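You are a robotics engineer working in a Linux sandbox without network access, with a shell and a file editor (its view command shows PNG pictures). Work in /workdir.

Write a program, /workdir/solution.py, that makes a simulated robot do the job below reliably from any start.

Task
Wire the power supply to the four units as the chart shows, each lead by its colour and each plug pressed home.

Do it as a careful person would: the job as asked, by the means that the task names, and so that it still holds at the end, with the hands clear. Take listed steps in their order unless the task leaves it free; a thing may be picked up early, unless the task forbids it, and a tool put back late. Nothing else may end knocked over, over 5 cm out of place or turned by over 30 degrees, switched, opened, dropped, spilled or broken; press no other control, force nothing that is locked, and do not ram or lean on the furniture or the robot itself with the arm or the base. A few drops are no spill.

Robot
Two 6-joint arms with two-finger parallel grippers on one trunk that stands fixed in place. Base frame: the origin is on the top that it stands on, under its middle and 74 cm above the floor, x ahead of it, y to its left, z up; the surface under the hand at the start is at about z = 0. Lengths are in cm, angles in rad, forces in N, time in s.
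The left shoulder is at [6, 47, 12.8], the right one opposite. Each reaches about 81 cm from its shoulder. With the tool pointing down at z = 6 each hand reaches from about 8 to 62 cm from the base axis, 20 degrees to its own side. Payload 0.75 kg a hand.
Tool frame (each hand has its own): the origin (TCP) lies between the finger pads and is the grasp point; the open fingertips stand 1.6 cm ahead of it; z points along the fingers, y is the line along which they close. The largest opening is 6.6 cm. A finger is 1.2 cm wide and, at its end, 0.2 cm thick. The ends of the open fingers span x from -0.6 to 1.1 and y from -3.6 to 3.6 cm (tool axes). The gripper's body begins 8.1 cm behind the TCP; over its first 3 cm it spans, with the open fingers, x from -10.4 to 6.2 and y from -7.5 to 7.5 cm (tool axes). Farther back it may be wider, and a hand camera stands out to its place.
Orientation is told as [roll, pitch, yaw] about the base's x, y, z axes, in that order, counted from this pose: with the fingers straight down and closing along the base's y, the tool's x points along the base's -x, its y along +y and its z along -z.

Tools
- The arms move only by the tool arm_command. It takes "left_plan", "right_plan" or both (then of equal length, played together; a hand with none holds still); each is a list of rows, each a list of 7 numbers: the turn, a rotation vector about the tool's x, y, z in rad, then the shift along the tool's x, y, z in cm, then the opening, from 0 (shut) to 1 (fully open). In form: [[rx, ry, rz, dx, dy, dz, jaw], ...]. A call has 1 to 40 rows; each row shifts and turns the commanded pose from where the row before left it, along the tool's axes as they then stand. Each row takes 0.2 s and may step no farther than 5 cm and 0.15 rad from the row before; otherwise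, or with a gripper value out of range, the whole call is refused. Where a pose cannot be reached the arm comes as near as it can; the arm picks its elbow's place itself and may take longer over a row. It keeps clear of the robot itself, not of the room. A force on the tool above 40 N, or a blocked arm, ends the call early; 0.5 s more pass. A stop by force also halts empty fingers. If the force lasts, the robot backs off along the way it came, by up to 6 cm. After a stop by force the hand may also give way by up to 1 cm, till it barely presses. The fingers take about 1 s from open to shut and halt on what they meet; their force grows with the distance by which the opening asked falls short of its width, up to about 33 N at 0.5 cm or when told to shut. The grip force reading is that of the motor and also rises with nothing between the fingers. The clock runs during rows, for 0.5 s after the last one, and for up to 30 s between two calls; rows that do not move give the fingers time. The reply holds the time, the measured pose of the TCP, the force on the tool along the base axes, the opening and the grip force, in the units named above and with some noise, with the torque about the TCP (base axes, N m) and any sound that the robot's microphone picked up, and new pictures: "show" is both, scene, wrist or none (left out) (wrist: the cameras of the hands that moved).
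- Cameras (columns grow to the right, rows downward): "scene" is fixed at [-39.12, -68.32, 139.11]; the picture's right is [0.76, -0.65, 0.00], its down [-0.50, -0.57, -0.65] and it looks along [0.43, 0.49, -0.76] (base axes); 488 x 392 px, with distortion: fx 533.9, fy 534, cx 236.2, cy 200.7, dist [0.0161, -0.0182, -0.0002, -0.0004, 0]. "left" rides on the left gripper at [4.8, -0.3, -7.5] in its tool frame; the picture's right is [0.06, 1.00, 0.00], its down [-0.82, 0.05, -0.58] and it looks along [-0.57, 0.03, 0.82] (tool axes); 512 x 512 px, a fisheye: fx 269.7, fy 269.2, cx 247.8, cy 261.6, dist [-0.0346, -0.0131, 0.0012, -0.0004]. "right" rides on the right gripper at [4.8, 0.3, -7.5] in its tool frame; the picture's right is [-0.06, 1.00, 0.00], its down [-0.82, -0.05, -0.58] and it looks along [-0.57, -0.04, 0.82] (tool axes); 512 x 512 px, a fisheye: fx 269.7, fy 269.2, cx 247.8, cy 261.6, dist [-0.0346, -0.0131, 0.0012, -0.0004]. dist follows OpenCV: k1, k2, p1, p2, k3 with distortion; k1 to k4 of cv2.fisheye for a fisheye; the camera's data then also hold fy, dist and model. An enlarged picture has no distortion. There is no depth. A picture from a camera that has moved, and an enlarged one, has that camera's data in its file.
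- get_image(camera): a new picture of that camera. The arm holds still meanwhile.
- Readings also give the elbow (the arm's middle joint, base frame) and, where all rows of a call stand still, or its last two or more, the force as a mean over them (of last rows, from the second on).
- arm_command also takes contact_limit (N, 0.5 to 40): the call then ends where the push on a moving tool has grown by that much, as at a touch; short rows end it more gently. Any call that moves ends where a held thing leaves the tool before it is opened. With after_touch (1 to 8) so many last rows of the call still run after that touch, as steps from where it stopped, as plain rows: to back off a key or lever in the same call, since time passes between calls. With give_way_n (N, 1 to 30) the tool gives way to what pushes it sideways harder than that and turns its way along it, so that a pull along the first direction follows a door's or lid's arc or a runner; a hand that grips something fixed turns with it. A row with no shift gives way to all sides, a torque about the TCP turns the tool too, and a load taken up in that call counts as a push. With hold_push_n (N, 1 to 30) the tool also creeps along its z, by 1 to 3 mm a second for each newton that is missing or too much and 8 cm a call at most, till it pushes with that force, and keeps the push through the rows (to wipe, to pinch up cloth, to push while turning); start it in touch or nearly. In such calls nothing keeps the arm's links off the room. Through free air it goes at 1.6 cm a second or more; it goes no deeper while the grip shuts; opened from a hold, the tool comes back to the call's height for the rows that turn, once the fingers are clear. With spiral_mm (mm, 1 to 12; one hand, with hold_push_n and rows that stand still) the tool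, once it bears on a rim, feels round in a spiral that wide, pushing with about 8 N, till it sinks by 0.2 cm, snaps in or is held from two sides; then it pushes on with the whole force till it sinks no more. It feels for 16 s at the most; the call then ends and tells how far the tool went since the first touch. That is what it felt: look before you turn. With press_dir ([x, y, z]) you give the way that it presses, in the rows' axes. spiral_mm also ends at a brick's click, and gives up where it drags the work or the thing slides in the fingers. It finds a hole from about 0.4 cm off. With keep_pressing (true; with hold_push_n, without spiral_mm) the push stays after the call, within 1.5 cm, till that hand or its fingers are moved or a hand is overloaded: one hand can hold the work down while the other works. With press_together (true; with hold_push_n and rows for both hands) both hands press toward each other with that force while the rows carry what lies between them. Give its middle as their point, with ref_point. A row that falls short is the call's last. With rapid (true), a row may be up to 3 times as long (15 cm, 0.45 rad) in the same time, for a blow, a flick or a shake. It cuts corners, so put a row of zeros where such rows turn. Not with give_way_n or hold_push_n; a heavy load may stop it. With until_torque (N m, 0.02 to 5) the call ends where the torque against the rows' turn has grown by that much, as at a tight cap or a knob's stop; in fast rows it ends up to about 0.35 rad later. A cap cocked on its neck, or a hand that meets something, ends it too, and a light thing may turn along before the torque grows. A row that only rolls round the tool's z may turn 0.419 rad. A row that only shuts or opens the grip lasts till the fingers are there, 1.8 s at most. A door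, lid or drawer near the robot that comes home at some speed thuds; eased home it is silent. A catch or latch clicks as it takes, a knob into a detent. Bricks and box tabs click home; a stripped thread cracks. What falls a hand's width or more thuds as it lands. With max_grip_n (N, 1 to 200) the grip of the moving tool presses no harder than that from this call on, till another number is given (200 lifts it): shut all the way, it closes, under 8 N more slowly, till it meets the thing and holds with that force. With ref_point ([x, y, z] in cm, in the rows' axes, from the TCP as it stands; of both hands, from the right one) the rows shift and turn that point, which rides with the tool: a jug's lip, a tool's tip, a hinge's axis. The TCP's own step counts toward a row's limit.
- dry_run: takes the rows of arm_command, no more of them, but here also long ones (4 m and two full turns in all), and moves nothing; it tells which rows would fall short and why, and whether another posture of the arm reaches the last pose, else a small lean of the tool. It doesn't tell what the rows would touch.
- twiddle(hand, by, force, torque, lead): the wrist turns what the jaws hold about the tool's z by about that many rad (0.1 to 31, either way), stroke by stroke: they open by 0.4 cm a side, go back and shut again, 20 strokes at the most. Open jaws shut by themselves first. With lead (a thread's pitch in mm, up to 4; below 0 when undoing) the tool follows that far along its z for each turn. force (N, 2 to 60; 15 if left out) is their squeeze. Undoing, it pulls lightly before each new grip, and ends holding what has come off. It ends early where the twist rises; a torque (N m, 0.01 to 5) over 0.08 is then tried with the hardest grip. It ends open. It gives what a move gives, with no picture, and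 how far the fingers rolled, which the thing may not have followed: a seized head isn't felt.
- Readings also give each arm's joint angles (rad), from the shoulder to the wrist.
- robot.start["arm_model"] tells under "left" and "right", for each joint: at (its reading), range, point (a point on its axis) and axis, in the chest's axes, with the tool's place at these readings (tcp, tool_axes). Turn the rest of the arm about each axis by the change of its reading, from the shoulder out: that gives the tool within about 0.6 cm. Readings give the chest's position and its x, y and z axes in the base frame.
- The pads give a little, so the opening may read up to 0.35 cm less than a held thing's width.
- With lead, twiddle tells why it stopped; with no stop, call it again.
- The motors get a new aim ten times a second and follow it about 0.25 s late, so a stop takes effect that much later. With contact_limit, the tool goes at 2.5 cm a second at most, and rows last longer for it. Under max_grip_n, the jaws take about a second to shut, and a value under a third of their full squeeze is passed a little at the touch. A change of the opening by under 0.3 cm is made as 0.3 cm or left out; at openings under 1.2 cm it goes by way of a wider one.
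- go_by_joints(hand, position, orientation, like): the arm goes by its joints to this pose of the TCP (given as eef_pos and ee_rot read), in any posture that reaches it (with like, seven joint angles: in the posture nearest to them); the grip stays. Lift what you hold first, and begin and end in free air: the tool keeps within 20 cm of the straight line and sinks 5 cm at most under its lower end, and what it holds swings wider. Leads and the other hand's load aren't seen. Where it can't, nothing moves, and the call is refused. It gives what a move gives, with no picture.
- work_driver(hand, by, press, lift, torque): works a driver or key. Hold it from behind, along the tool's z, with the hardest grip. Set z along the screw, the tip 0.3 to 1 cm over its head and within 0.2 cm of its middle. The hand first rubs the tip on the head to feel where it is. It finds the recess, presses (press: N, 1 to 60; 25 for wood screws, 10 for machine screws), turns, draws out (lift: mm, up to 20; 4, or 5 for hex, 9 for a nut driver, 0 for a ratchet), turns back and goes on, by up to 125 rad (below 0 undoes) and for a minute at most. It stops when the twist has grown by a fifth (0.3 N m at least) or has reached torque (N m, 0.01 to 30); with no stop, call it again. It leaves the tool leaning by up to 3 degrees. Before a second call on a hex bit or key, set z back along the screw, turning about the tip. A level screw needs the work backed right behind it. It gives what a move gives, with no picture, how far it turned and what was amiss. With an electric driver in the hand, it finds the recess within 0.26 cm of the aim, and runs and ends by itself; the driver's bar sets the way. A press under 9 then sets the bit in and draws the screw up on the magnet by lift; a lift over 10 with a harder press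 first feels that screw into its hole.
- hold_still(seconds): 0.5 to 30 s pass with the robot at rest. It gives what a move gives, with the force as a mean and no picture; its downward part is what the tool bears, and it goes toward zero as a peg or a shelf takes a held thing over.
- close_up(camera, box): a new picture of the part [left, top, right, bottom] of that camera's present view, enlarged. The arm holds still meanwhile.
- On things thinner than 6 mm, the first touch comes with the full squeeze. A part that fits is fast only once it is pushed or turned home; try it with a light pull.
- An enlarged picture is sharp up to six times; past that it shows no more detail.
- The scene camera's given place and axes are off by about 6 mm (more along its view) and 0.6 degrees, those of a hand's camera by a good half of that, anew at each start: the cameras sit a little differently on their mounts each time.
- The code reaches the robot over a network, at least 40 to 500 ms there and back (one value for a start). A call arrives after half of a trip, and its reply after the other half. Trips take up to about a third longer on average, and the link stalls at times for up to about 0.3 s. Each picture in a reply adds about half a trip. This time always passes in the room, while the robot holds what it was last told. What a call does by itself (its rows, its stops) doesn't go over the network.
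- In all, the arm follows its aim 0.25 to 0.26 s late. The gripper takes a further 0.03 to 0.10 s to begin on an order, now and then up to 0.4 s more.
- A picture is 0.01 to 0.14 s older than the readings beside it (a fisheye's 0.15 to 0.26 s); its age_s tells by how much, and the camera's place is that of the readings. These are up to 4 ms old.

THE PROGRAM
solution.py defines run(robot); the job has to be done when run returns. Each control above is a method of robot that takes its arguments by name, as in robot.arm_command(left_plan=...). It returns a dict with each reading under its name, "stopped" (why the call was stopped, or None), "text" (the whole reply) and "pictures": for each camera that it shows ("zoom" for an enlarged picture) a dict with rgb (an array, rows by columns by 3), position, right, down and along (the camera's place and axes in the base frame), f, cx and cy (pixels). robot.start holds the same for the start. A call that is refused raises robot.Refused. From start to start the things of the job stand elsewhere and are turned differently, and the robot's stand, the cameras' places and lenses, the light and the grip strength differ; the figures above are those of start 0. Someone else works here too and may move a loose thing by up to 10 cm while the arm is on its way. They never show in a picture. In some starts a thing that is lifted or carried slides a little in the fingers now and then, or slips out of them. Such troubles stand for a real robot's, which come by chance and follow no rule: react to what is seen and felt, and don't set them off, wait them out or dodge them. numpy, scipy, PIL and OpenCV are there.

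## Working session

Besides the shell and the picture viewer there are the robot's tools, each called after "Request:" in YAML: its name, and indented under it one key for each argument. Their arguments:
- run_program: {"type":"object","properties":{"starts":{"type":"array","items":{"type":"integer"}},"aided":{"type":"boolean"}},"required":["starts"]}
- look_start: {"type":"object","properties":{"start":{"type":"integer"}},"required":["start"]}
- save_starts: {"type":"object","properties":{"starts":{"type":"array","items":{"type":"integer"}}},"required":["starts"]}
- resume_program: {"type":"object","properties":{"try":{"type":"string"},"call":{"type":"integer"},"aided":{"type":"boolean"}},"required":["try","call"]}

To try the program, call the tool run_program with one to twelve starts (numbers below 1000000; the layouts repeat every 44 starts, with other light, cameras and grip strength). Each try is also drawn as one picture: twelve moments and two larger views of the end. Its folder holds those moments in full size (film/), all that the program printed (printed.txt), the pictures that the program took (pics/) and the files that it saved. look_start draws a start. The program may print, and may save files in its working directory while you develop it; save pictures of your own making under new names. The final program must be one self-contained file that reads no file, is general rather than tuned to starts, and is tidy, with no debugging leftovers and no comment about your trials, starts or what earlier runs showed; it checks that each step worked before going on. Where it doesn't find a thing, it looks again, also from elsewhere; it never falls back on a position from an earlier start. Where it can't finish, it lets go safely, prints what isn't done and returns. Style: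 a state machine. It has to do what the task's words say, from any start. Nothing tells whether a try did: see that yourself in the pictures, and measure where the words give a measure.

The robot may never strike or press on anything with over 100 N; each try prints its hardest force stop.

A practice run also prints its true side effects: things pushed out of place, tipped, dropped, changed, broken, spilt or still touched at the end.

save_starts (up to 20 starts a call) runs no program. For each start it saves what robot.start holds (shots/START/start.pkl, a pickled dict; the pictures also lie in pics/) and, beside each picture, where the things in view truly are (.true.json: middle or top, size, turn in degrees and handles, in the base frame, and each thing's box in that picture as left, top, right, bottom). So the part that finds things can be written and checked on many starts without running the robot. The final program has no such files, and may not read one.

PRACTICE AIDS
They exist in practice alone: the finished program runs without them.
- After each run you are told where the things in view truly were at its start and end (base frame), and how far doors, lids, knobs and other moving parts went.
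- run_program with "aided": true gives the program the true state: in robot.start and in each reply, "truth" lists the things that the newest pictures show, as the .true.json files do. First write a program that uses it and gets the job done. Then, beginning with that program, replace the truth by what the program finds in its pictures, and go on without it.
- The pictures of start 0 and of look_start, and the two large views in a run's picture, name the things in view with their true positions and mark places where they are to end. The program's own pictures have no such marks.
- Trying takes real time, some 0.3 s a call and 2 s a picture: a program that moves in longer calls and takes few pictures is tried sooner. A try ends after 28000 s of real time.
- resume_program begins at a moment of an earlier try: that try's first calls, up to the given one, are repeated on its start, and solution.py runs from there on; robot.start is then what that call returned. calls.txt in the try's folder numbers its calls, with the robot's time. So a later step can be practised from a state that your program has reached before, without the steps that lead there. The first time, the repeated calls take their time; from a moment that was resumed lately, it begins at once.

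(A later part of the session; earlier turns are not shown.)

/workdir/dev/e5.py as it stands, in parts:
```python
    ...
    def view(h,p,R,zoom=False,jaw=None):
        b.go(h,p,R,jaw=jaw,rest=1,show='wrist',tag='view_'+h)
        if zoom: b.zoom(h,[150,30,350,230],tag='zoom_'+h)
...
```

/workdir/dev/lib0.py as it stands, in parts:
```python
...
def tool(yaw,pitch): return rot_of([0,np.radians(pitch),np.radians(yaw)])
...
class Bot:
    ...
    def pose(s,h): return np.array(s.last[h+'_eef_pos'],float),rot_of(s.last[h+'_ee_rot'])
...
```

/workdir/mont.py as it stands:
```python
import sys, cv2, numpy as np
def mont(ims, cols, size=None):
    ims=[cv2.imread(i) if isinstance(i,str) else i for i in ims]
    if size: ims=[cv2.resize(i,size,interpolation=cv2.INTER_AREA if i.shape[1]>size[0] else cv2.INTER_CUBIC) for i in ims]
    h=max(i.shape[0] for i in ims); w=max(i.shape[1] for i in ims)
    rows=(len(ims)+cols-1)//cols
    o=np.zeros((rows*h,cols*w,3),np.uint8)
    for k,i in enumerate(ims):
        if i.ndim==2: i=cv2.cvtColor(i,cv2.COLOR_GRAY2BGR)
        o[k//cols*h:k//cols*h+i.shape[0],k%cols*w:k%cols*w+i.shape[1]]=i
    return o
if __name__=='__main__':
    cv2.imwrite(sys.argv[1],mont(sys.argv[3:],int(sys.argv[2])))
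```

View /workdir/tmp/a.png

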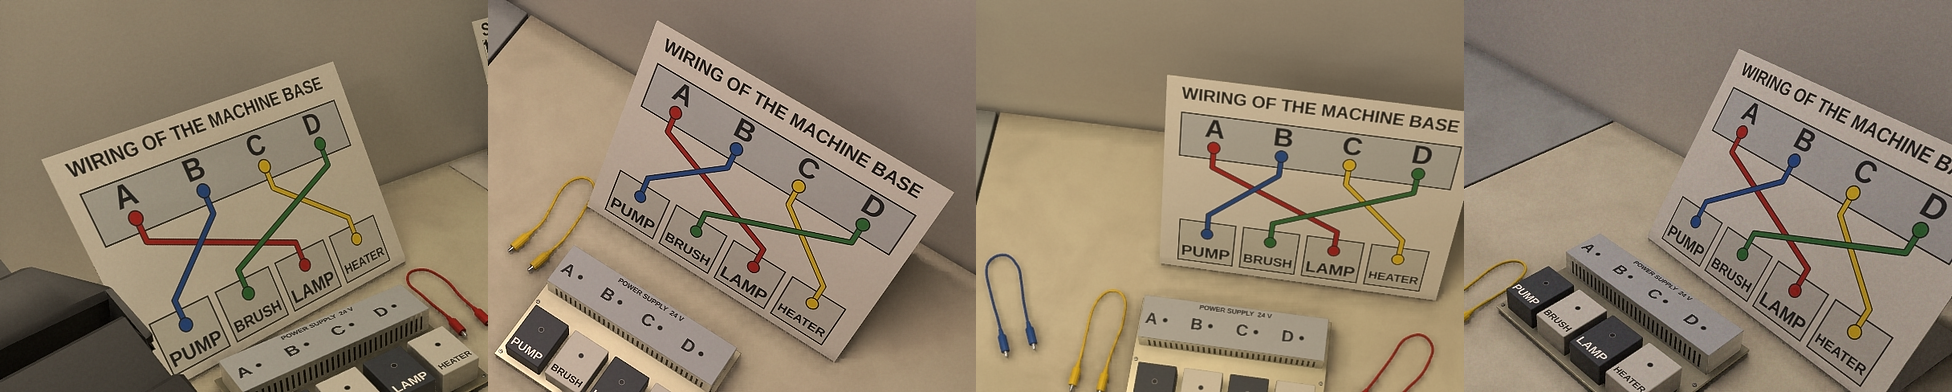

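```bash
mkdir -p /workdir/src; cd /workdir; cat > src/10_geometry.py <<'E'
"""Wires the power supply to the four units as the chart shows. Lengths are in cm, angles in rad."""
import itertools

import cv2
import numpy as np
from PIL import Image, ImageDraw, ImageFont
from scipy import ndimage
from scipy.optimize import least_squares
from scipy.spatial import cKDTree
from scipy.spatial.transform import Rotation

# ---------------------------------------------------------------- geometry

UP = np.array([0.0, 0.0, 1.0])
FINGERS_DOWN = np.diag([-1.0, 1.0, -1.0])
rad = np.radians
norm = np.linalg.norm


def unit(v):
    v = np.asarray(v, float)
    return v / (norm(v, axis=-1, keepdims=True) + 1e-12)


def turn(rotvec):
    return Rotation.from_rotvec(np.array(rotvec, float)).as_matrix()


def rotvec_of(R):
    return Rotation.from_matrix(R).as_rotvec()


def angle_between(a, b):
    return np.arccos(np.clip(np.sum(unit(a) * unit(b), axis=-1), -1, 1))


def turn_onto(a, b):
    """The smallest rotation that takes direction a to direction b."""
    return turn(unit(np.cross(a, b)) * angle_between(a, b))


def across(axis):
    """Two unit vectors square to axis and to each other."""
    u = unit(np.cross(axis, UP if abs(axis[2]) < 0.9 else [1.0, 0.0, 0.0]))
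    return u, np.cross(axis, u)


def tool_axes(yaw, pitch=0.0):
    """Tool axes turned by yaw; a positive pitch points the fingers toward the camera's side."""
    return turn(UP * yaw) @ turn([0, pitch, 0]) @ FINGERS_DOWN


class Pose:
    """A rigid transform: axes as the columns of R, origin at p."""

    def __init__(self, R=np.eye(3), p=(0, 0, 0)):
        self.R, self.p = np.array(R, float), np.array(p, float)

    def __matmul__(self, other):
        return Pose(self.R @ other.R, self.R @ other.p + self.p)

    def __call__(self, points):
        return np.asarray(points, float) @ self.R.T + self.p

    def local(self, points):
        return (np.asarray(points, float) - self.p) @ self.R

    def inverse(self):
        return Pose(self.R.T, -self.R.T @ self.p)

    def shifted(self, shift):
        return Pose(self.R, self.p + shift)

    def nudged(self, x):
        """Shifted by x[:3] and turned about its own origin by x[3:], both in outer axes."""
        return Pose(turn(x[3:]) @ self.R, self.p + x[:3])

    def offset_to(self, other):
        return np.r_[other.p - self.p, rotvec_of(other.R @ self.R.T)]
E
cat > src/20_view.py <<'E'


# ---------------------------------------------------------------- pictures

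FINGER_HULL = [(-0.55, 0.0, 1.6), (0.55, 0.0, 1.6), (-0.55, 0.25, 1.6), (0.55, 0.25, 1.6),
               (-2.3, 0.55, -4.3), (3.1, 0.55, -4.3), (-2.3, 2.7, -4.3), (3.1, 2.7, -4.3),
               (2.5, 0.4, -3.0), (2.5, 2.5, -3.0), (-2.0, 0.8, -7.2), (2.0, 0.8, -7.2),
               (-2.0, 2.9, -7.2), (2.0, 2.9, -7.2)]
RAIL_HULL = list(itertools.product((-3.4, 2.6), (-7.5, 7.5), (-7.2, -9.3)))


class View:
    """One picture with its lens and the best estimate of where it was taken from."""

    def __init__(self, picture, mount=None, opening=0.0):
        self.rgb = np.ascontiguousarray(picture["rgb"], np.uint8)
        self.size = np.array(self.rgb.shape[1::-1])
        self.focal = np.array([picture["f"], picture.get("fy", picture["f"])], float)
        self.centre = np.array([picture["cx"], picture["cy"]], float)
        self.fisheye = picture.get("model") == "fisheye"
        self.dist = np.array(picture.get("dist", np.zeros(4)), float)
        axes = np.column_stack([picture["right"], picture["down"], picture["along"]])
        self.pose = Pose(Rotation.from_matrix(axes).as_matrix(), picture["position"])
        self.free = np.ones(self.rgb.shape[:2], np.uint8)
        if self.fisheye:
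            rows, cols = np.indices(self.free.shape)
            self.free[np.hypot(cols - self.centre[0], rows - self.centre[1]) > 0.95 * self.focal[0]] = 0
        self.lens = self.free.copy()
        if mount is not None:
            self._mask_gripper(mount, opening)

    def _bend(self, r):
        """Radius in the picture, in focal lengths, of a ray's angle (fisheye) or tangent (otherwise)."""
        k, r2 = self.dist, r * r
        if self.fisheye:
            return r * (1 + r2 * (k[0] + r2 * (k[1] + r2 * (k[2] + r2 * k[3]))))
        r2 = np.minimum(r2, 1.0)
        return r * (1 + r2 * (k[0] + r2 * k[1]))

    def pixels_of_local(self, c):
        side = np.hypot(c[..., 0], c[..., 1]) + 1e-9
        if self.fisheye:
            r = self._bend(np.minimum(np.arctan2(side, c[..., 2]), 1.5))
        else:
            r = self._bend(side / np.maximum(c[..., 2], 1e-2))
        return c[..., :2] * (r / side)[..., None] * self.focal + self.centre

    def pixels(self, points, pose=None):
        return self.pixels_of_local((pose or self.pose).local(points))

    def rays(self, pixels):
        xy = (np.asarray(pixels, float) - self.centre) / self.focal
        bent = norm(xy, axis=-1) + 1e-9
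        r = bent.copy()
        for _ in range(6):
            r = np.minimum(r + bent - self._bend(r), 1.5 if self.fisheye else np.inf)
        angle = r if self.fisheye else np.arctan(r)
        local = np.concatenate([xy * (np.sin(angle) / bent)[..., None], np.cos(angle)[..., None]], axis=-1)
        return local @ self.pose.R.T

    def on_plane(self, pixels, height):
        rays = self.rays(pixels)
        return self.pose.p + rays * ((height - self.pose.p[2]) / np.minimum(rays[..., 2:], -1e-3))

    def sample(self, image, pixels, outside=0):
        uv = np.asarray(pixels, np.float32)
        grid = uv if uv.ndim == 3 else uv.reshape(-1, 1, 2)
        values = cv2.remap(image, grid, None, cv2.INTER_LINEAR, borderValue=outside)
        return values.reshape(uv.shape[:-1] + image.shape[2:])

    def shows(self, points):
        """Whether the points fall inside the picture and clear of the gripper."""
        return self.sample(self.free, self.pixels(np.atleast_2d(points))) > 0

    def _mask_gripper(self, mount, opening):
        parts = [(np.array(FINGER_HULL) + [0, opening / 2, 0]) * [1, side, 1] for side in (-1, 1)]
        for corners in parts + [np.array(RAIL_HULL)]:
            for a, b, c in itertools.combinations(mount.local(corners), 3):
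                outline = np.concatenate([np.linspace(p, q, 8) for p, q in ((a, b), (b, c), (c, a))])
                outline = outline[outline[:, 2] > 0.3]
                if len(outline) > 2:
                    polygon = np.clip(self.pixels_of_local(outline), -9000, 9000)
                    cv2.fillPoly(self.free, [np.round(polygon).astype(np.int32)], 0)
E
cat > src/30_base.py <<'E'


# ---------------------------------------------------------------- the machine base

# Its own frame: x runs from socket A to socket D, y from the units to the supply, z up from the table.
TOP = 4.6
COLUMNS = np.array([-9.9, -3.3, 3.3, 9.9])
SUPPLY_ROW, UNIT_ROW = 5.5, -3.9
SOCKETS = np.array([(x, y, TOP) for y in (SUPPLY_ROW, UNIT_ROW) for x in COLUMNS])
SOCKET_NAMES = ["A", "B", "C", "D", "PUMP", "BRUSH", "LAMP", "HEATER"]
UNIT_LABEL_HEIGHTS = [1.16, 0.96, 1.18, 0.82]
BLOCKS = np.array([[(-13.5, 2.5, 0), (13.5, 9.0, TOP)], [(-14.2, -9.8, 0), (14.2, 9.8, 1.1)]]
                  + [[(x - 2.7, -8.7, 0), (x + 2.7, -1.3, TOP)] for x in COLUMNS])
FACE_LOW, FACE_HIGH = np.array([-15.0, -10.5]), np.array([15.0, 10.5])
FINE, COARSE = 20, 6
LETTER_WIDTHS = dict(zip("ABCDEHLMOPRSTUVWY24 ", (72, 72, 72, 72, 67, 72, 61, 83, 78, 67, 72, 67, 61, 72, 67, 94,
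                                                  67, 56, 56, 28)))


def lettering(text, size):
    """Ink cover of text in bold capitals, stretched to fill size = (columns, rows)."""
    font, letters = ImageFont.load_default(100), []
    for letter in text:
        cell = np.zeros((72, LETTER_WIDTHS[letter]), np.uint8)
        if letter != " ":
            sheet = Image.new("L", (160, 160))
            ImageDraw.Draw(sheet).text((20, 10), letter, fill=255, font=font, stroke_width=3)
            left, right = (2, 2) if letter in "ATVWY" else (4, 4) if letter in "COS24" else (7, 4)
            cell[:, left:-right] = sheet.crop(sheet.getbbox()).resize((cell.shape[1] - left - right, 72))
        letters.append(cell)
    strip = Image.fromarray(np.hstack(letters))
    return np.asarray(strip.crop(strip.getbbox()).resize(size, Image.BOX), np.float32) / 255


def draw_top_face():
    """The brightness of the base's top plane as printed, and the marks on it (middle, half size)."""
    scale = 5 * FINE
    face = np.full(((FACE_HIGH - FACE_LOW) * scale).astype(int)[::-1], 0.8, np.float32)
    marks = []

    def cell(x, y):
        return int(round((x - FACE_LOW[0]) * scale)), int(round((FACE_HIGH[1] - y) * scale))

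    def write(text, x, y, width, height, shade, pieces):
        (u0, v0), (u1, v1) = cell(x - width / 2, y + height / 2), cell(x + width / 2, y - height / 2)
        ink = lettering(text, (u1 - u0, v1 - v0))
        face[v0:v1, u0:u1] += ink * (shade - face[v0:v1, u0:u1])
        for k in range(pieces):
            middle = x + width * ((k + 0.5) / pieces - 0.5)
            marks.append((middle, y, width / pieces / 2 + 0.15, height / 2 + 0.2))

    cv2.rectangle(face, cell(*BLOCKS[0, 0, :2]), cell(*BLOCKS[0, 1, :2]), 1.0, -1)
    write("POWER SUPPLY  24 V", 0.0, 8.23, 10.46, 0.7, 0.2, 4)
    for k, x in enumerate(COLUMNS):
        dark = k % 2 == 0
        cv2.rectangle(face, cell(*BLOCKS[2 + k, 0, :2]), cell(*BLOCKS[2 + k, 1, :2]), 0.4 if dark else 1.1, -1)
        write(SOCKET_NAMES[k], x - 1.99, 5.51, 1.54, 1.68, 0.2, 1)
        write(SOCKET_NAMES[4 + k], x + 0.01, -7.31, 4.65, UNIT_LABEL_HEIGHTS[k], 1.5 if dark else 0.2, 3)
    for x, y, _ in SOCKETS:
        cv2.circle(face, cell(x, y), int(0.4 * scale), 0.9, -1)
        cv2.circle(face, cell(x, y), int(0.33 * scale), 0.25, -1)
        marks.append((x, y, 0.7, 0.7))
    return face, np.array(marks)


def detail(image, free):
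    """Local contrast of a brightness image; zero where it is not free."""
    weight = free.astype(np.float32)
    level = np.log(image + 0.03 * np.mean(image) + 1e-3) * weight
    surround = cv2.GaussianBlur(level, (0, 0), 4) / (cv2.GaussianBlur(weight, (0, 0), 4) + 1e-3)
    band = (level - surround) * weight
    return band / (np.sqrt(cv2.GaussianBlur(band * band, (0, 0), 5)) + 0.06)


def peak_of(scores):
    """Best score and its place (column, row) between the cells; the place is None on the border."""
    _, best, _, (u, v) = cv2.minMaxLoc(scores)
    if not (0 < u < scores.shape[1] - 1 and 0 < v < scores.shape[0] - 1):
        return best, None
    shifts = [0.5 * (a - b) / min(a + b - 2 * best, -1e-9)
              for a, b in ((scores[v, u - 1], scores[v, u + 1]), (scores[v - 1, u], scores[v + 1, u]))]
    return best, np.array([u, v]) + shifts


class BaseFinder:
    """Finds where a picture was taken from, in the base's frame, by the print on the base's top."""

    def __init__(self):
        face, self.marks = draw_top_face()
        extent = FACE_HIGH - FACE_LOW
        self.fine = cv2.resize(face, (extent * FINE).astype(int), interpolation=cv2.INTER_AREA)
        coarse = cv2.GaussianBlur(cv2.resize(face, (extent * COARSE).astype(int), interpolation=cv2.INTER_AREA),
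                                  (0, 0), 0.6)
        self.coarse = detail(coarse, np.ones_like(coarse))

    @staticmethod
    def _flatten(view, grey, camera, low, high, scale):
        """The picture laid onto the top plane, and where that is of use."""
        columns, rows = np.round((high - low) * scale).astype(int)
        x, y = np.meshgrid(low[0] + (np.arange(columns) + 0.5) / scale, high[1] - (np.arange(rows) + 0.5) / scale)
        local = camera.local(np.dstack([x, y, np.full_like(x, TOP)]))
        pixels = view.pixels_of_local(local)
        steep = camera.p[2] - TOP > 0.17 * norm(local, axis=-1)
        return view.sample(grey, pixels), (view.sample(view.free, pixels) > 0) & steep

    def _search(self, view, grey, guesses, reach):
        """The guesses, each shifted to where the whole top plane matches best, the best first."""
        found = []
        for camera in guesses:
            flat, free = self._flatten(view, grey, camera, FACE_LOW - reach, FACE_HIGH + reach, COARSE)
            scores = cv2.matchTemplate(detail(flat, free), self.coarse, cv2.TM_CCORR)
            _, best, _, (u, v) = cv2.minMaxLoc(scores)
            found.append((best, camera.shifted([reach - u / COARSE, v / COARSE - reach, 0])))
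        return [camera for _, camera in sorted(found, key=lambda pair: -pair[0])]

    def _match_marks(self, view, grey, camera, reach):
        """Marks (base frame) and the pixels at which they are seen."""
        points, pixels = [], []
        for x, y, half_x, half_y in self.marks:
            first = np.round(np.array([x - half_x - FACE_LOW[0], FACE_HIGH[1] - y - half_y]) * FINE).astype(int)
            size = np.round(np.array([half_x, half_y]) * 2 * FINE).astype(int)
            if not view.sample(view.free, view.pixels([[x, y, TOP]], camera))[0]:
                continue
            corner = np.array([FACE_LOW[0] + first[0] / FINE, FACE_HIGH[1] - (first[1] + size[1]) / FINE])
            flat, free = self._flatten(view, grey, camera, corner - reach, corner + size / FINE + reach, FINE)
            rim = int(round(reach * FINE))
            if free[rim:-rim, rim:-rim].mean() < 0.9:
                continue
            step = norm(view.pixels([[x + 0.1, y, TOP], [x, y + 0.1, TOP]], camera)
                        - view.pixels([x, y, TOP], camera), axis=1)
            blur = np.clip(0.09 * FINE / (step + 1e-6), 0.5, 4.0)
            pattern = cv2.GaussianBlur(self.fine[first[1] - 10:first[1] + size[1] + 10,
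                                                 first[0] - 10:first[0] + size[0] + 10],
                                       (0, 0), sigmaX=blur[0], sigmaY=blur[1])[10:-10, 10:-10]
            score, place = peak_of(cv2.matchTemplate(flat, pattern, cv2.TM_CCOEFF_NORMED))
            if place is not None and score > 0.66:
                shift = (place - rim) / FINE
                points.append([x, y, TOP])
                pixels.append(view.pixels([x + shift[0], y - shift[1], TOP], camera))
        return np.array(points), np.array(pixels)

    def _refine(self, view, grey, camera, prior, spread):
        for reach in (0.9, 0.5, 0.3):
            points, pixels = self._match_marks(view, grey, camera, reach)
            if len(points) < 3:
                return camera, points[:0], None
            noise = (0.3 + 0.02 * view.focal[0] / norm(points - camera.p, axis=1))[:, None]

            def misses(x):
                return (view.pixels(points, prior.nudged(x)) - pixels) / noise

            def cost(x, softness):
                miss = misses(x)
                damped = miss / (1 + np.sum(miss ** 2, axis=1, keepdims=True) / softness ** 2) ** 0.4
                return np.r_[damped.ravel(), x / spread]

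            fit = least_squares(cost, prior.offset_to(camera), args=(10 * reach,), x_scale=spread, max_nfev=40)
            camera = prior.nudged(fit.x)
        good = norm(misses(fit.x), axis=1) < 3
        return camera, points[good], np.linalg.inv(fit.jac.T @ fit.jac)

    def locate(self, view, prior, spread, reach=2.5, yaws=(0.0,), tilts=(0.0,), enough=7):
        """The camera's pose, the marks that agree with it and its covariance, starting from prior."""
        grey = view.rgb.astype(np.float32).mean(axis=2)
        shrink = view.focal[0] / max(prior.p[2] - TOP, 10.0) / FINE
        if shrink > 1.5:
            grey = cv2.GaussianBlur(grey, (0, 0), min(0.35 * shrink, 1.5))
        about = SOCKETS[np.argmin(norm(SOCKETS - prior.p, axis=1))] if reach < 5 else np.zeros(3)
        guesses = []
        for yaw, tilt in itertools.product(yaws, tilts):
            spin = turn(UP * yaw)
            guesses.append(Pose(spin @ prior.R @ turn([tilt, 0, 0]), about + spin @ (prior.p - about)))
        best = None
        for guess in self._search(view, grey, guesses, reach)[:3]:
            result = self._refine(view, grey, guess, prior if reach < 5 else guess, spread)
            if best is None or len(result[1]) > len(best[1]):
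                best = result
            if len(best[1]) >= enough:
                break
        return best
E
cat > dev/load.py <<'E'
import glob,pickle,sys,json,time
sys.path.insert(0,'/workdir')
exec(compile(''.join(open(f).read() for f in sorted(glob.glob('/workdir/src/*.py'))),'/workdir/tmp/all.py','exec'))
open('/workdir/tmp/all.py','w').write(''.join(open(f).read() for f in sorted(glob.glob('/workdir/src/*.py'))))
from mont import mont
np.set_printoptions(precision=2,suppress=True,linewidth=170)
def read_pose(r,h): return Pose(Rotation.from_euler('xyz',r[h+'_ee_rot']).as_matrix()@FINGERS_DOWN,r[h+'_eef_pos'])
def truth(rep,name): return [t for t in rep.get('truth',[]) if t['name']==name]
def base_pose(t): return Pose(turn(UP*rad(t['yaw'])),[*t['centre'][:2],0])
E
cat > dev/t_base.py <<'E'
exec(open('/workdir/dev/load.py').read())
F=BaseFinder(); out={}; ims=[]
for d in sorted(glob.glob('runs/007_*')):
    L=pickle.load(open(d+'/log.pkl','rb')); B=base_pose(truth(L[0][1],'machine base')[0]); out[d]=[]
    for t,r in L:
        if not t.startswith('view'): continue
        h=t[5:]; pic=r['pictures'][h]; tool=read_pose(r,h); mount=tool.inverse()@View(pic).pose
        t0=time.time(); v=View(pic,mount,r[h+'_opening']); t1=time.time()
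        prior=B.inverse()@v.pose
        cam,pts,cov=F.locate(v,prior,np.r_[[1.5]*3,[.08]*3],yaws=rad([-6,-3,0,3,6]),tilts=rad([-3,0,3]))
        true=B@cam@mount.inverse(); e=tool.offset_to(true)
        if cov is None: cov=np.eye(6)
        if '10' in d: print(h,len(pts),e[:3],np.degrees(e[3:]),'sd',np.sqrt(np.diag(cov))[:3],np.degrees(np.sqrt(np.diag(cov))[3:]),f'{t1-t0:.2f} {time.time()-t1:.2f}')
        out[d].append((h,len(pts),r[h+'_joint angles'],tool.R,tool.p,true.R,true.p,cov,r[h+'_contact_force']))
        im=v.rgb[...,::-1].copy(); im[v.free==0]//=2; im[v.free==0]+=np.array([40,0,0],np.uint8)
        for u in v.pixels(SOCKETS,cam): cv2.circle(im,tuple(np.round(u).astype(int)),1,(0,0,255),-1)
        if len(pts):
            for u in v.pixels(pts,cam): cv2.circle(im,tuple(np.round(u).astype(int)),4,(0,255,0),1)
        if '10' in d: ims.append(im)
    print(d,[o[1] for o in out[d]])
pickle.dump(out,open('tmp/cal.pkl','wb'))
cv2.imwrite('tmp/a.png',mont([ims[i] for i in(0,2,6,7,10,11,13,14)],4,(400,400)))
E
python3 dev/t_base.py
```

```text
left 24 [ 0.2   0.11 -0.79] [ 0.84 -0.74 -1.73] sd [0.13 0.21 0.05] [0.45 0.27 0.07] 0.07 0.25
left 23 [ 0.34  0.15 -0.68] [ 1.22 -1.   -2.57] sd [0.08 0.08 0.02] [0.22 0.21 0.06] 0.07 0.23
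left 21 [ 0.54  0.05 -0.61] [ 1.85 -1.01 -2.95] sd [0.05 0.04 0.04] [0.16 0.18 0.07] 0.07 0.22
left 4 [ 0.28  0.27 -0.75] [ 1.44 -0.73 -2.71] sd [0.17 0.36 0.1 ] [1.3  0.6  0.19] 0.07 0.30
left 10 [ 0.47  0.07 -0.71] [ 1.94 -1.43 -2.66] sd [0.07 0.25 0.08] [0.95 0.24 0.12] 0.07 0.19
left 14 [ 0.53  0.04 -0.68] [ 1.69 -1.39 -2.86] sd [0.05 0.06 0.04] [0.24 0.19 0.08] 0.07 0.20
left 17 [ 0.71 -0.56 -0.29] [ 2.57 -1.98 -2.29] sd [0.03 0.02 0.04] [0.14 0.16 0.08] 0.07 0.20
left 19 [ 0.86 -0.59 -0.06] [ 2.71 -1.61 -2.51] sd [0.02 0.02 0.03] [0.1  0.1  0.07] 0.06 0.16
left 13 [ 0.92 -0.57  0.01] [ 2.71 -1.2  -2.65] sd [0.03 0.03 0.04] [0.15 0.14 0.1 ] 0.04 0.12
left 12 [ 0.62 -0.13 -0.48] [ 3.13 -1.33 -3.01] sd [0.07 0.13 0.14] [0.65 0.25 0.21] 0.04 0.11
left 13 [-0.29 -0.53 -0.86] [ 1.77 -1.81 -2.9 ] sd [0.03 0.05 0.05] [0.13 0.18 0.14] 0.04 0.12
left 15 [-0.31 -0.45 -0.87] [ 1.5  -2.05 -2.84] sd [0.03 0.05 0.04] [0.12 0.18 0.15] 0.04 0.12
left 13 [-0.27 -0.43 -0.87] [ 1.57 -2.27 -2.82] sd [0.04 0.06 0.05] [0.16 0.22 0.19] 0.05 0.18
left 0 [-1.19  0.8  -0.45] [ 2.96  0.49 -6.14] sd [1. 1. 1.] [57.3 57.3 57.3] 0.04 0.10
left 11 [ 0.54  0.07 -0.75] [ 1.66 -1.44 -2.68] sd [0.13 0.11 0.05] [0.37 0.5  0.1 ] 0.04 0.11
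left 12 [ 0.37  0.2  -0.63] [ 1.97 -1.29 -2.62] sd [0.1  0.12 0.09] [0.45 0.42 0.11] 0.04 0.11
left 21 [ 0.49  0.24 -0.63] [ 1.77 -0.82 -2.95] sd [0.05 0.07 0.05] [0.2  0.17 0.08] 0.04 0.13
left 16 [ 0.57  0.31 -0.43] [ 1.86 -0.39 -2.88] sd [0.08 0.1  0.04] [0.28 0.24 0.07] 0.04 0.12
left 16 [ 0.48  0.11 -0.63] [ 2.03 -1.   -3.24] sd [0.08 0.07 0.03] [0.24 0.25 0.07] 0.04 0.12
left 17 [ 0.54  0.14 -0.66] [ 1.91 -0.9  -2.85] sd [0.07 0.09 0.03] [0.28 0.25 0.08] 0.04 0.13
left 16 [ 0.48  0.13 -0.64] [ 2.02 -1.01 -2.45] sd [0.08 0.07 0.03] [0.24 0.25 0.07] 0.04 0.12
right 20 [0.12 0.06 0.97] [ 2.36  0.4  -1.07] sd [0.1  0.16 0.11] [0.33 0.23 0.1 ] 0.04 0.13
right 18 [-0.06  0.02  0.73] [ 1.79  1.   -1.57] sd [0.05 0.09 0.09] [0.32 0.21 0.08] 0.04 0.13
right 17 [ 0.39 -0.37  0.69] [ 1.65  1.56 -1.58] sd [0.04 0.08 0.06] [0.2  0.15 0.11] 0.04 0.12
right 17 [ 0.75 -0.86  0.24] [ 0.89  1.68 -1.6 ] sd [0.04 0.05 0.06] [0.11 0.15 0.13] 0.07 0.21
right 19 [ 0.9  -0.76  0.43] [ 0.62  2.11 -1.85] sd [0.03 0.05 0.05] [0.12 0.14 0.12] 0.05 0.14
right 16 [ 0.33 -1.04  0.05] [ 0.22  2.27 -0.73] sd [0.03 0.03 0.04] [0.17 0.12 0.09] 0.05 0.14
right 19 [ 0.14 -1.09 -0.01] [ 0.39  2.8  -1.33] sd [0.03 0.03 0.04] [0.14 0.11 0.08] 0.04 0.14
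runs/007_start10 [24, 23, 21, 4, 10, 14, 17, 19, 13, 12, 13, 15, 13, 0, 11, 12, 21, 16, 16, 17, 16, 20, 18, 17, 17, 19, 16, 19]
runs/007_start12 [25, 24, 22, 13, 12, 14, 17, 14, 15, 10, 21, 19, 12, 6, 11, 13, 22, 15, 16, 20, 16, 19, 15, 14, 21, 18, 13, 24]
runs/007_start15 [25, 22, 17, 9, 10, 13, 16, 15, 12, 10, 7, 14, 15, 7, 0, 14, 21, 15, 13, 16, 13, 19, 15, 13, 21, 17, 23, 25]
```

View /workdir/tmp/a.png

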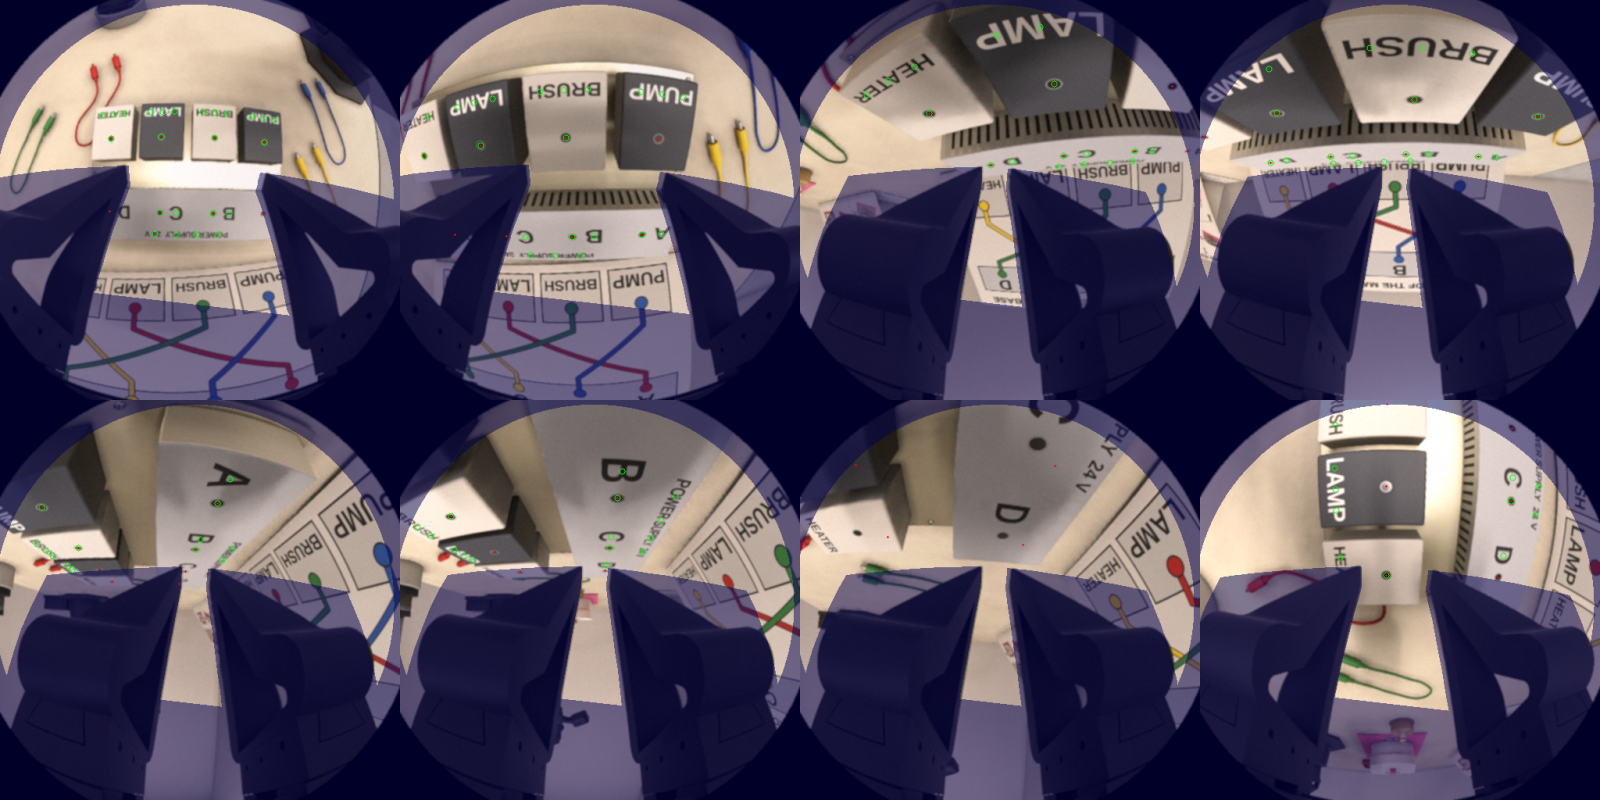

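```bash
cd /workdir; cat > src/50_kinematics.py <<'E'


# ---------------------------------------------------------------- arm kinematics

JOINTS = [0, 1, 3, 4, 5, 6]


def turns_about(axis, angles):
    return Rotation.from_rotvec(np.multiply.outer(angles, axis)).as_matrix()


def wrapped(angle):
    return (angle + np.pi) % (2 * np.pi) - np.pi


class Kinematics:
    """Six joints: waist, shoulder, elbow and a wrist whose three axes meet."""

    def __init__(self, model, chest):
        self.at = np.array(model["at"])[JOINTS]
        self.low, self.high = np.array(model["range"])[JOINTS].T
        self.points = chest(np.array(model["point"])[JOINTS])
        self.axes = unit(np.array(model["axis"])[JOINTS] @ chest.R.T)
        self.tool = chest @ Pose(Rotation.from_matrix(np.array(model["tool_axes"]).T).as_matrix(), model["tcp"])
        self.shoulder, elbow, wrist = self.points[[1, 2, 4]]
        self.upper, self.fore = norm(elbow - self.shoulder), norm(wrist - elbow)
        self.hand = norm(self.tool.p - wrist)
        self.sense = np.sign(self.axes[0, 2])
        self.zero = np.zeros(6)
        self.zero = wrapped(self.at - self.solve(self.tool.R, self.tool.p)[0])

    def forward(self, q):
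        """The tool's pose, and the joints' points and axes."""
        chain, points, axes = Pose(), [], []
        for angle, point, axis in zip(q - self.at, self.points, self.axes):
            points.append(chain(point))
            axes.append(chain.R @ axis)
            R = turn(axis * angle)
            chain = chain @ Pose(R, point - R @ point)
        return chain @ self.tool, np.array(points), np.array(axes)

    def solve(self, R, p):
        """Joint angles, elbow, wrist and the reach to spare for tool poses (any number at once)."""
        z = R[..., 2]
        wrist = p - self.hand * z
        d = wrist - self.shoulder
        heading, level, span = np.arctan2(d[..., 1], d[..., 0]), np.hypot(d[..., 0], d[..., 1]), norm(d, axis=-1)
        rise = np.arctan2(d[..., 2], level) + np.arccos(
            np.clip((self.upper ** 2 + span ** 2 - self.fore ** 2) / (2 * self.upper * span), -1, 1))
        out = np.stack([np.cos(heading), np.sin(heading), 0 * heading], axis=-1)
        side = np.cross(UP, out)
        elbow = self.shoulder + self.upper * (np.cos(rise)[..., None] * out + np.sin(rise)[..., None] * UP)
        fore = unit(wrist - elbow)
        dip = np.arctan2(-fore[..., 2], np.sum(fore * out, axis=-1))
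        hinge = unit(np.cross(fore, z))
        roll = np.arctan2(np.sum(np.cross(side, hinge) * fore, axis=-1), np.sum(side * hinge, axis=-1))
        y = R[..., 1]
        spin = np.arctan2(np.sum(np.cross(hinge, y) * z, axis=-1), np.sum(hinge * y, axis=-1))
        q = np.stack([self.sense * heading, -rise, dip + rise, self.sense * roll, angle_between(fore, z),
                      self.sense * spin], axis=-1)
        return wrapped(q + self.zero), elbow, wrist, self.upper + self.fore - span
E
cat > dev/t_cal.py <<'E'
exec(open('/workdir/dev/load.py').read())
C=pickle.load(open('tmp/cal.pkl','rb'))
for d,rows in C.items():
    st=pickle.load(open(d+'/log.pkl','rb'))[0][1]
    for h in('left','right'):
        K=Kinematics(st['arm_model'][h],Pose(np.array(st['chest axes']).T,st['chest position']))
        R=[r for r in rows if r[0]==h and r[1]>=9]
        qs=np.array([np.array(r[2])[JOINTS] for r in R])
        ik=np.array([K.solve(r[3],r[4])[0] for r in R])
        if '10' in d: print('zero',K.zero,K.upper,K.fore,K.hand,'ik err',np.abs(wrapped(ik-qs)).max(0), 'fk',np.abs([K.forward(q)[0].offset_to(Pose(r[3],r[4])) for q,r in zip(qs,R)]).max(0))
        if h=='right': continue
        for mode in('offs','sag','sag+sign'):
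            A=[];y=[];raw=[]
            for q,r in zip(qs,R):
                T,P,ax=K.forward(q); J=np.r_[np.cross(ax,T.p-P).T,ax.T]
                # gravity torque
                ms=[(1,.8,(P[1]+P[2])/2),(2,.7,(P[2]+P[4])/2),(5,.7,T([-1,0,-11]))]
                tq=np.array([sum(m*np.cross(c-P[j],[0,0,-.0981])@ax[j] for k,m,c in ms if k>=j) for j in range(6)])
                cols=[J,np.r_[T.R,np.zeros((3,3))],np.r_[np.zeros((3,3)),T.R],np.eye(6)[:,[0,1]],np.r_[np.cross(UP,T.p-[33,12,0]),UP][:,None]]
                pr=[.03]*6+[.3]*3+[.006]*3+[.3,.3,.01]
                if 'sag' in mode: cols.append(J*tq); pr+=[.01,.005,.005,.02,.02,.02]
                if 'sign' in mode: cols.append(J*np.tanh(tq/.05)); pr+=[.01]*6
                cols=np.hstack(cols); e=Pose(r[3],r[4]).offset_to(Pose(r[5],r[6]))
                W=np.diag(1/np.array([.08]*3+[.005]*3)); A.append(W@cols); y.append(W@e); raw.append(e)
            A=np.vstack(A); y=np.concatenate(y); pr=np.array(pr)
            x=np.linalg.solve(A.T@A+np.diag(1/pr**2),A.T@y); res=((y-A@x).reshape(-1,6)*np.array([.08]*3+[.005]*3))
            print(d[-2:],h,mode,'res',res[:,:3].std(0),np.degrees(res[:,3:].std(0)),'off',np.degrees(x[:6]),'mount',x[6:9],'base',x[12:14],np.degrees(x[15:]))
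E
python3 dev/t_cal.py
```

```text
zero [-0.    1.38  0.2   0.    0.   -0.  ] 30.58449608904747 30.002965488985655 19.972693859798078 ik err [0. 0. 0. 0. 0. 0.] fk [0.04 0.05 0.04 0.   0.   0.  ]
10 left offs res [0.03 0.03 0.03] [0.08 0.13 0.17] off [ 0.17  0.25  0.   -2.05  0.38 -2.15] mount [ 0.02 -0.07  0.48] base [ 0.2  -0.31] []
10 left sag res [0.03 0.03 0.03] [0.08 0.13 0.17] off [ 0.18  0.32  0.01 -2.06  0.38 -2.15] mount [ 0.03 -0.06  0.48] base [ 0.19 -0.3 ] [ 0.   -0.01 -0.02 -0.03 -0.14 -0.  ]
10 left sag+sign res [0.03 0.03 0.03] [0.08 0.13 0.17] off [ 0.17  0.28 -0.01 -2.06  0.38 -2.15] mount [ 0.03 -0.06  0.48] base [ 0.19 -0.3 ] [ 0.   -0.01 -0.01  0.09 -0.05 -0.    0.    0.03 -0.   -0.04 -0.02 -0.  ]
zero [ 0.    1.38  0.19  0.    0.   -0.  ] 30.588421131174456 30.00199682085924 19.970250374033874 ik err [0.   0.01 0.01 3.13 0.22 3.13] fk [0.04 0.03 0.07 0.   0.   0.  ]
12 left offs res [0.05 0.06 0.05] [0.14 0.18 0.18] off [-1.28  0.14 -0.19  2.38  0.54  1.29] mount [-0.23  0.2   0.14] base [0.1  0.04] []
12 left sag res [0.05 0.06 0.05] [0.14 0.18 0.18] off [-1.28  0.22 -0.37  2.39  0.51  1.3 ] mount [-0.23  0.2   0.13] base [0.11 0.04] [ 0.   -0.02  0.07 -0.06 -0.09  0.01]
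12 left sag+sign res [0.05 0.06 0.05] [0.14 0.18 0.18] off [-1.28  0.2  -0.34  2.39  0.51  1.3 ] mount [-0.23  0.2   0.13] base [0.11 0.04] [ 0.   -0.02  0.07 -0.03  0.01  0.01  0.    0.02 -0.04 -0.01 -0.02  0.06]
15 left offs res [0.05 0.05 0.05] [0.15 0.19 0.13] off [ 0.8   0.74 -0.72 -1.49 -1.06 -0.55] mount [-0.38  0.06  1.14] base [-0.14 -0.04] []
15 left sag res [0.05 0.04 0.05] [0.14 0.18 0.13] off [ 0.81  0.82 -0.53 -1.52 -1.05 -0.55] mount [-0.37  0.06  1.14] base [-0.16 -0.02] [ 0.   -0.   -0.1   0.07 -0.45  0.  ]
15 left sag+sign res [0.05 0.04 0.05] [0.14 0.18 0.13] off [ 0.81  0.74 -0.47 -1.52 -1.05 -0.55] mount [-0.37  0.06  1.14] base [-0.16 -0.02] [ 0.   -0.   -0.1   0.03 -0.53  0.    0.    0.08 -0.05  0.01  0.02  0.01]
```

```bash
cd /workdir; cat > dev/t_fing.py <<'E'
exec(open('/workdir/dev/load.py').read())
ims=[]
M={'10':[0.02,-.07,.48],'12':[-.23,.2,.14],'15':[-.38,.06,1.14]}
for d in sorted(glob.glob('runs/007_*')):
    L=pickle.load(open(d+'/log.pkl','rb'))
    V=[r for t,r in L if t=='view_left']
    for r in (V[8],):
        tool=read_pose(r,'left'); v=View(r['pictures']['left']); mount=(tool.inverse()@v.pose).shifted(M[d[-2:]]); w=r['left_opening']/2
        im=(255*(v.rgb[...,::-1]/255.)**.6).astype(np.uint8); im=cv2.resize(im[130:480],None,fx=1.25,fy=1.25,interpolation=cv2.INTER_CUBIC)
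        for s in(-1,1):
            for P,c in (([(.55,0,1.6),(.55,.25,1.6),(-.55,0,1.6)],(0,0,255)),([(2.4,.55,-4.3),(2.4,2.5,-4.3),(2.5,2.3,-3.)],(0,255,0)),([(1.6,1.5,-1.5),(1.6,.3,-1.5),(-1.6,.3,-1.5)],(255,255,0)),([(2,.8,-7.2),(2,2.9,-7.2),(-2,.8,-7.2),(-2.3,.55,-4.3)],(255,0,255))):
                for u in v.pixels((np.array(P)+[0,w,0])*[1,s,1],mount): cv2.circle(im,tuple(np.round((u+.5-[0,130])*1.25).astype(int)),2,c,-1)
        ims.append(im)
cv2.imwrite('tmp/a.png',mont(ims,3))
# friction
import re
for d in ['runs/007_start10','runs/007_start12']:
    L=pickle.load(open(d+'/log.pkl','rb')); st=L[0][1]; c=np.array(truth(st,'machine base')[0]['centre'])*[1,1,0]
    K=Kinematics(st['arm_model']['left'],Pose(np.array(st['chest axes']).T,st['chest position']))
    S=(((2,0,22),0,30,1),((0,0,16),0,15,1),((-4,5,12),0,0,1),((5,5,12),0,10,.5),((5,-5,12),0,0,.5),((-4,-6,12),-30,0,.2),((-4,-6,10),-20,-45,.2),((-4,3,9),0,-52,.2),((-4,10,9),10,-52,.2),((5,10,12),-10,-30,.2),((5,10,10),-80,-50,.2),((5,3,10),-90,-50,.2),((5,-3,10),-90,-50,.2),((5,-8,10),-80,-40,.2),((-4,-8,12),-90,0,.5),((5,0,12),-90,0,.5),((0,8,14),-140,0,1),((0,5,14),-90,20,1),((0,5,14),0,0,1),((0,5,14),70,0,1),((0,5,14),0,0,1))
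    V=[r for t,r in L if t=='view_left']; prev=None; E=[]
    for (p,y,t,j),r in zip(S,V):
        q=K.solve(tool_axes(rad(y),rad(t)),c+p)[0]; qm=K.solve(read_pose(r,'left').R,read_pose(r,'left').p)[0]
        if prev is not None: E.append((q-prev,qm-q))
        prev=q
    E=np.array(E)
    for j in range(6): print(d[-2:],j,'+',np.round(1000*E[E[:,0,j]>.04,1,j]).astype(int),'-',np.round(1000*E[E[:,0,j]<-.04,1,j]).astype(int))
E
python3 dev/t_fing.py
```

```text
10 0 + [ 1 -1  3  1 -4 -1  0 -2  1 -1] - [ 0  0  0 -1  0 -1  0]
10 1 + [-11  -3  -6 -13  -8  -7  -3  -7] - [24 14 21 13  8 10 -7 11 19]
10 2 + [-11  -6  -5  -7  -4  -8   9  -4  -4 -10] - [17  4 10 17 10 11  5  8]
10 3 + [-3 -5 -2  4  0] - [ 1 -1  0  3  0  8  7 -4 -1]
10 4 + [-8 -5  1  4  2 -2] - [8 4 1 3 0 8 9 2 7]
10 5 + [ -3   0 -10 -11  -9  -7  -2  -7   0  -4  -3  -4] - [-2  1  3  1 -5  4  0 -2]
12 0 + [ 0 -1  7  2 -2 -5 -1 -2 -1  2 -2] - [ 3  8 -1  1  2  2]
12 1 + [ -1  -4 -10 -12  -7  -3  -9  -2] - [20 18 23  8 17 10 -5 25 11 15]
12 2 + [-6 -8 -4  0 -2  1 11 -8 -4 -4] - [ 2  8  7 13  5  9 17  4]
12 3 + [-10 -12 -18   1 -12] - [ -7  -8 -10 -11 -11  -4 -13  -8]
12 4 + [ 0  1 -1 -5 -9  1] - [ 6  5  4  1 10 -3 -1  2]
12 5 + [ 2  7  1  3  5 -1  7 -3  7 -1  4 -2] - [ 8  6 18 -1  8  5  8]
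```

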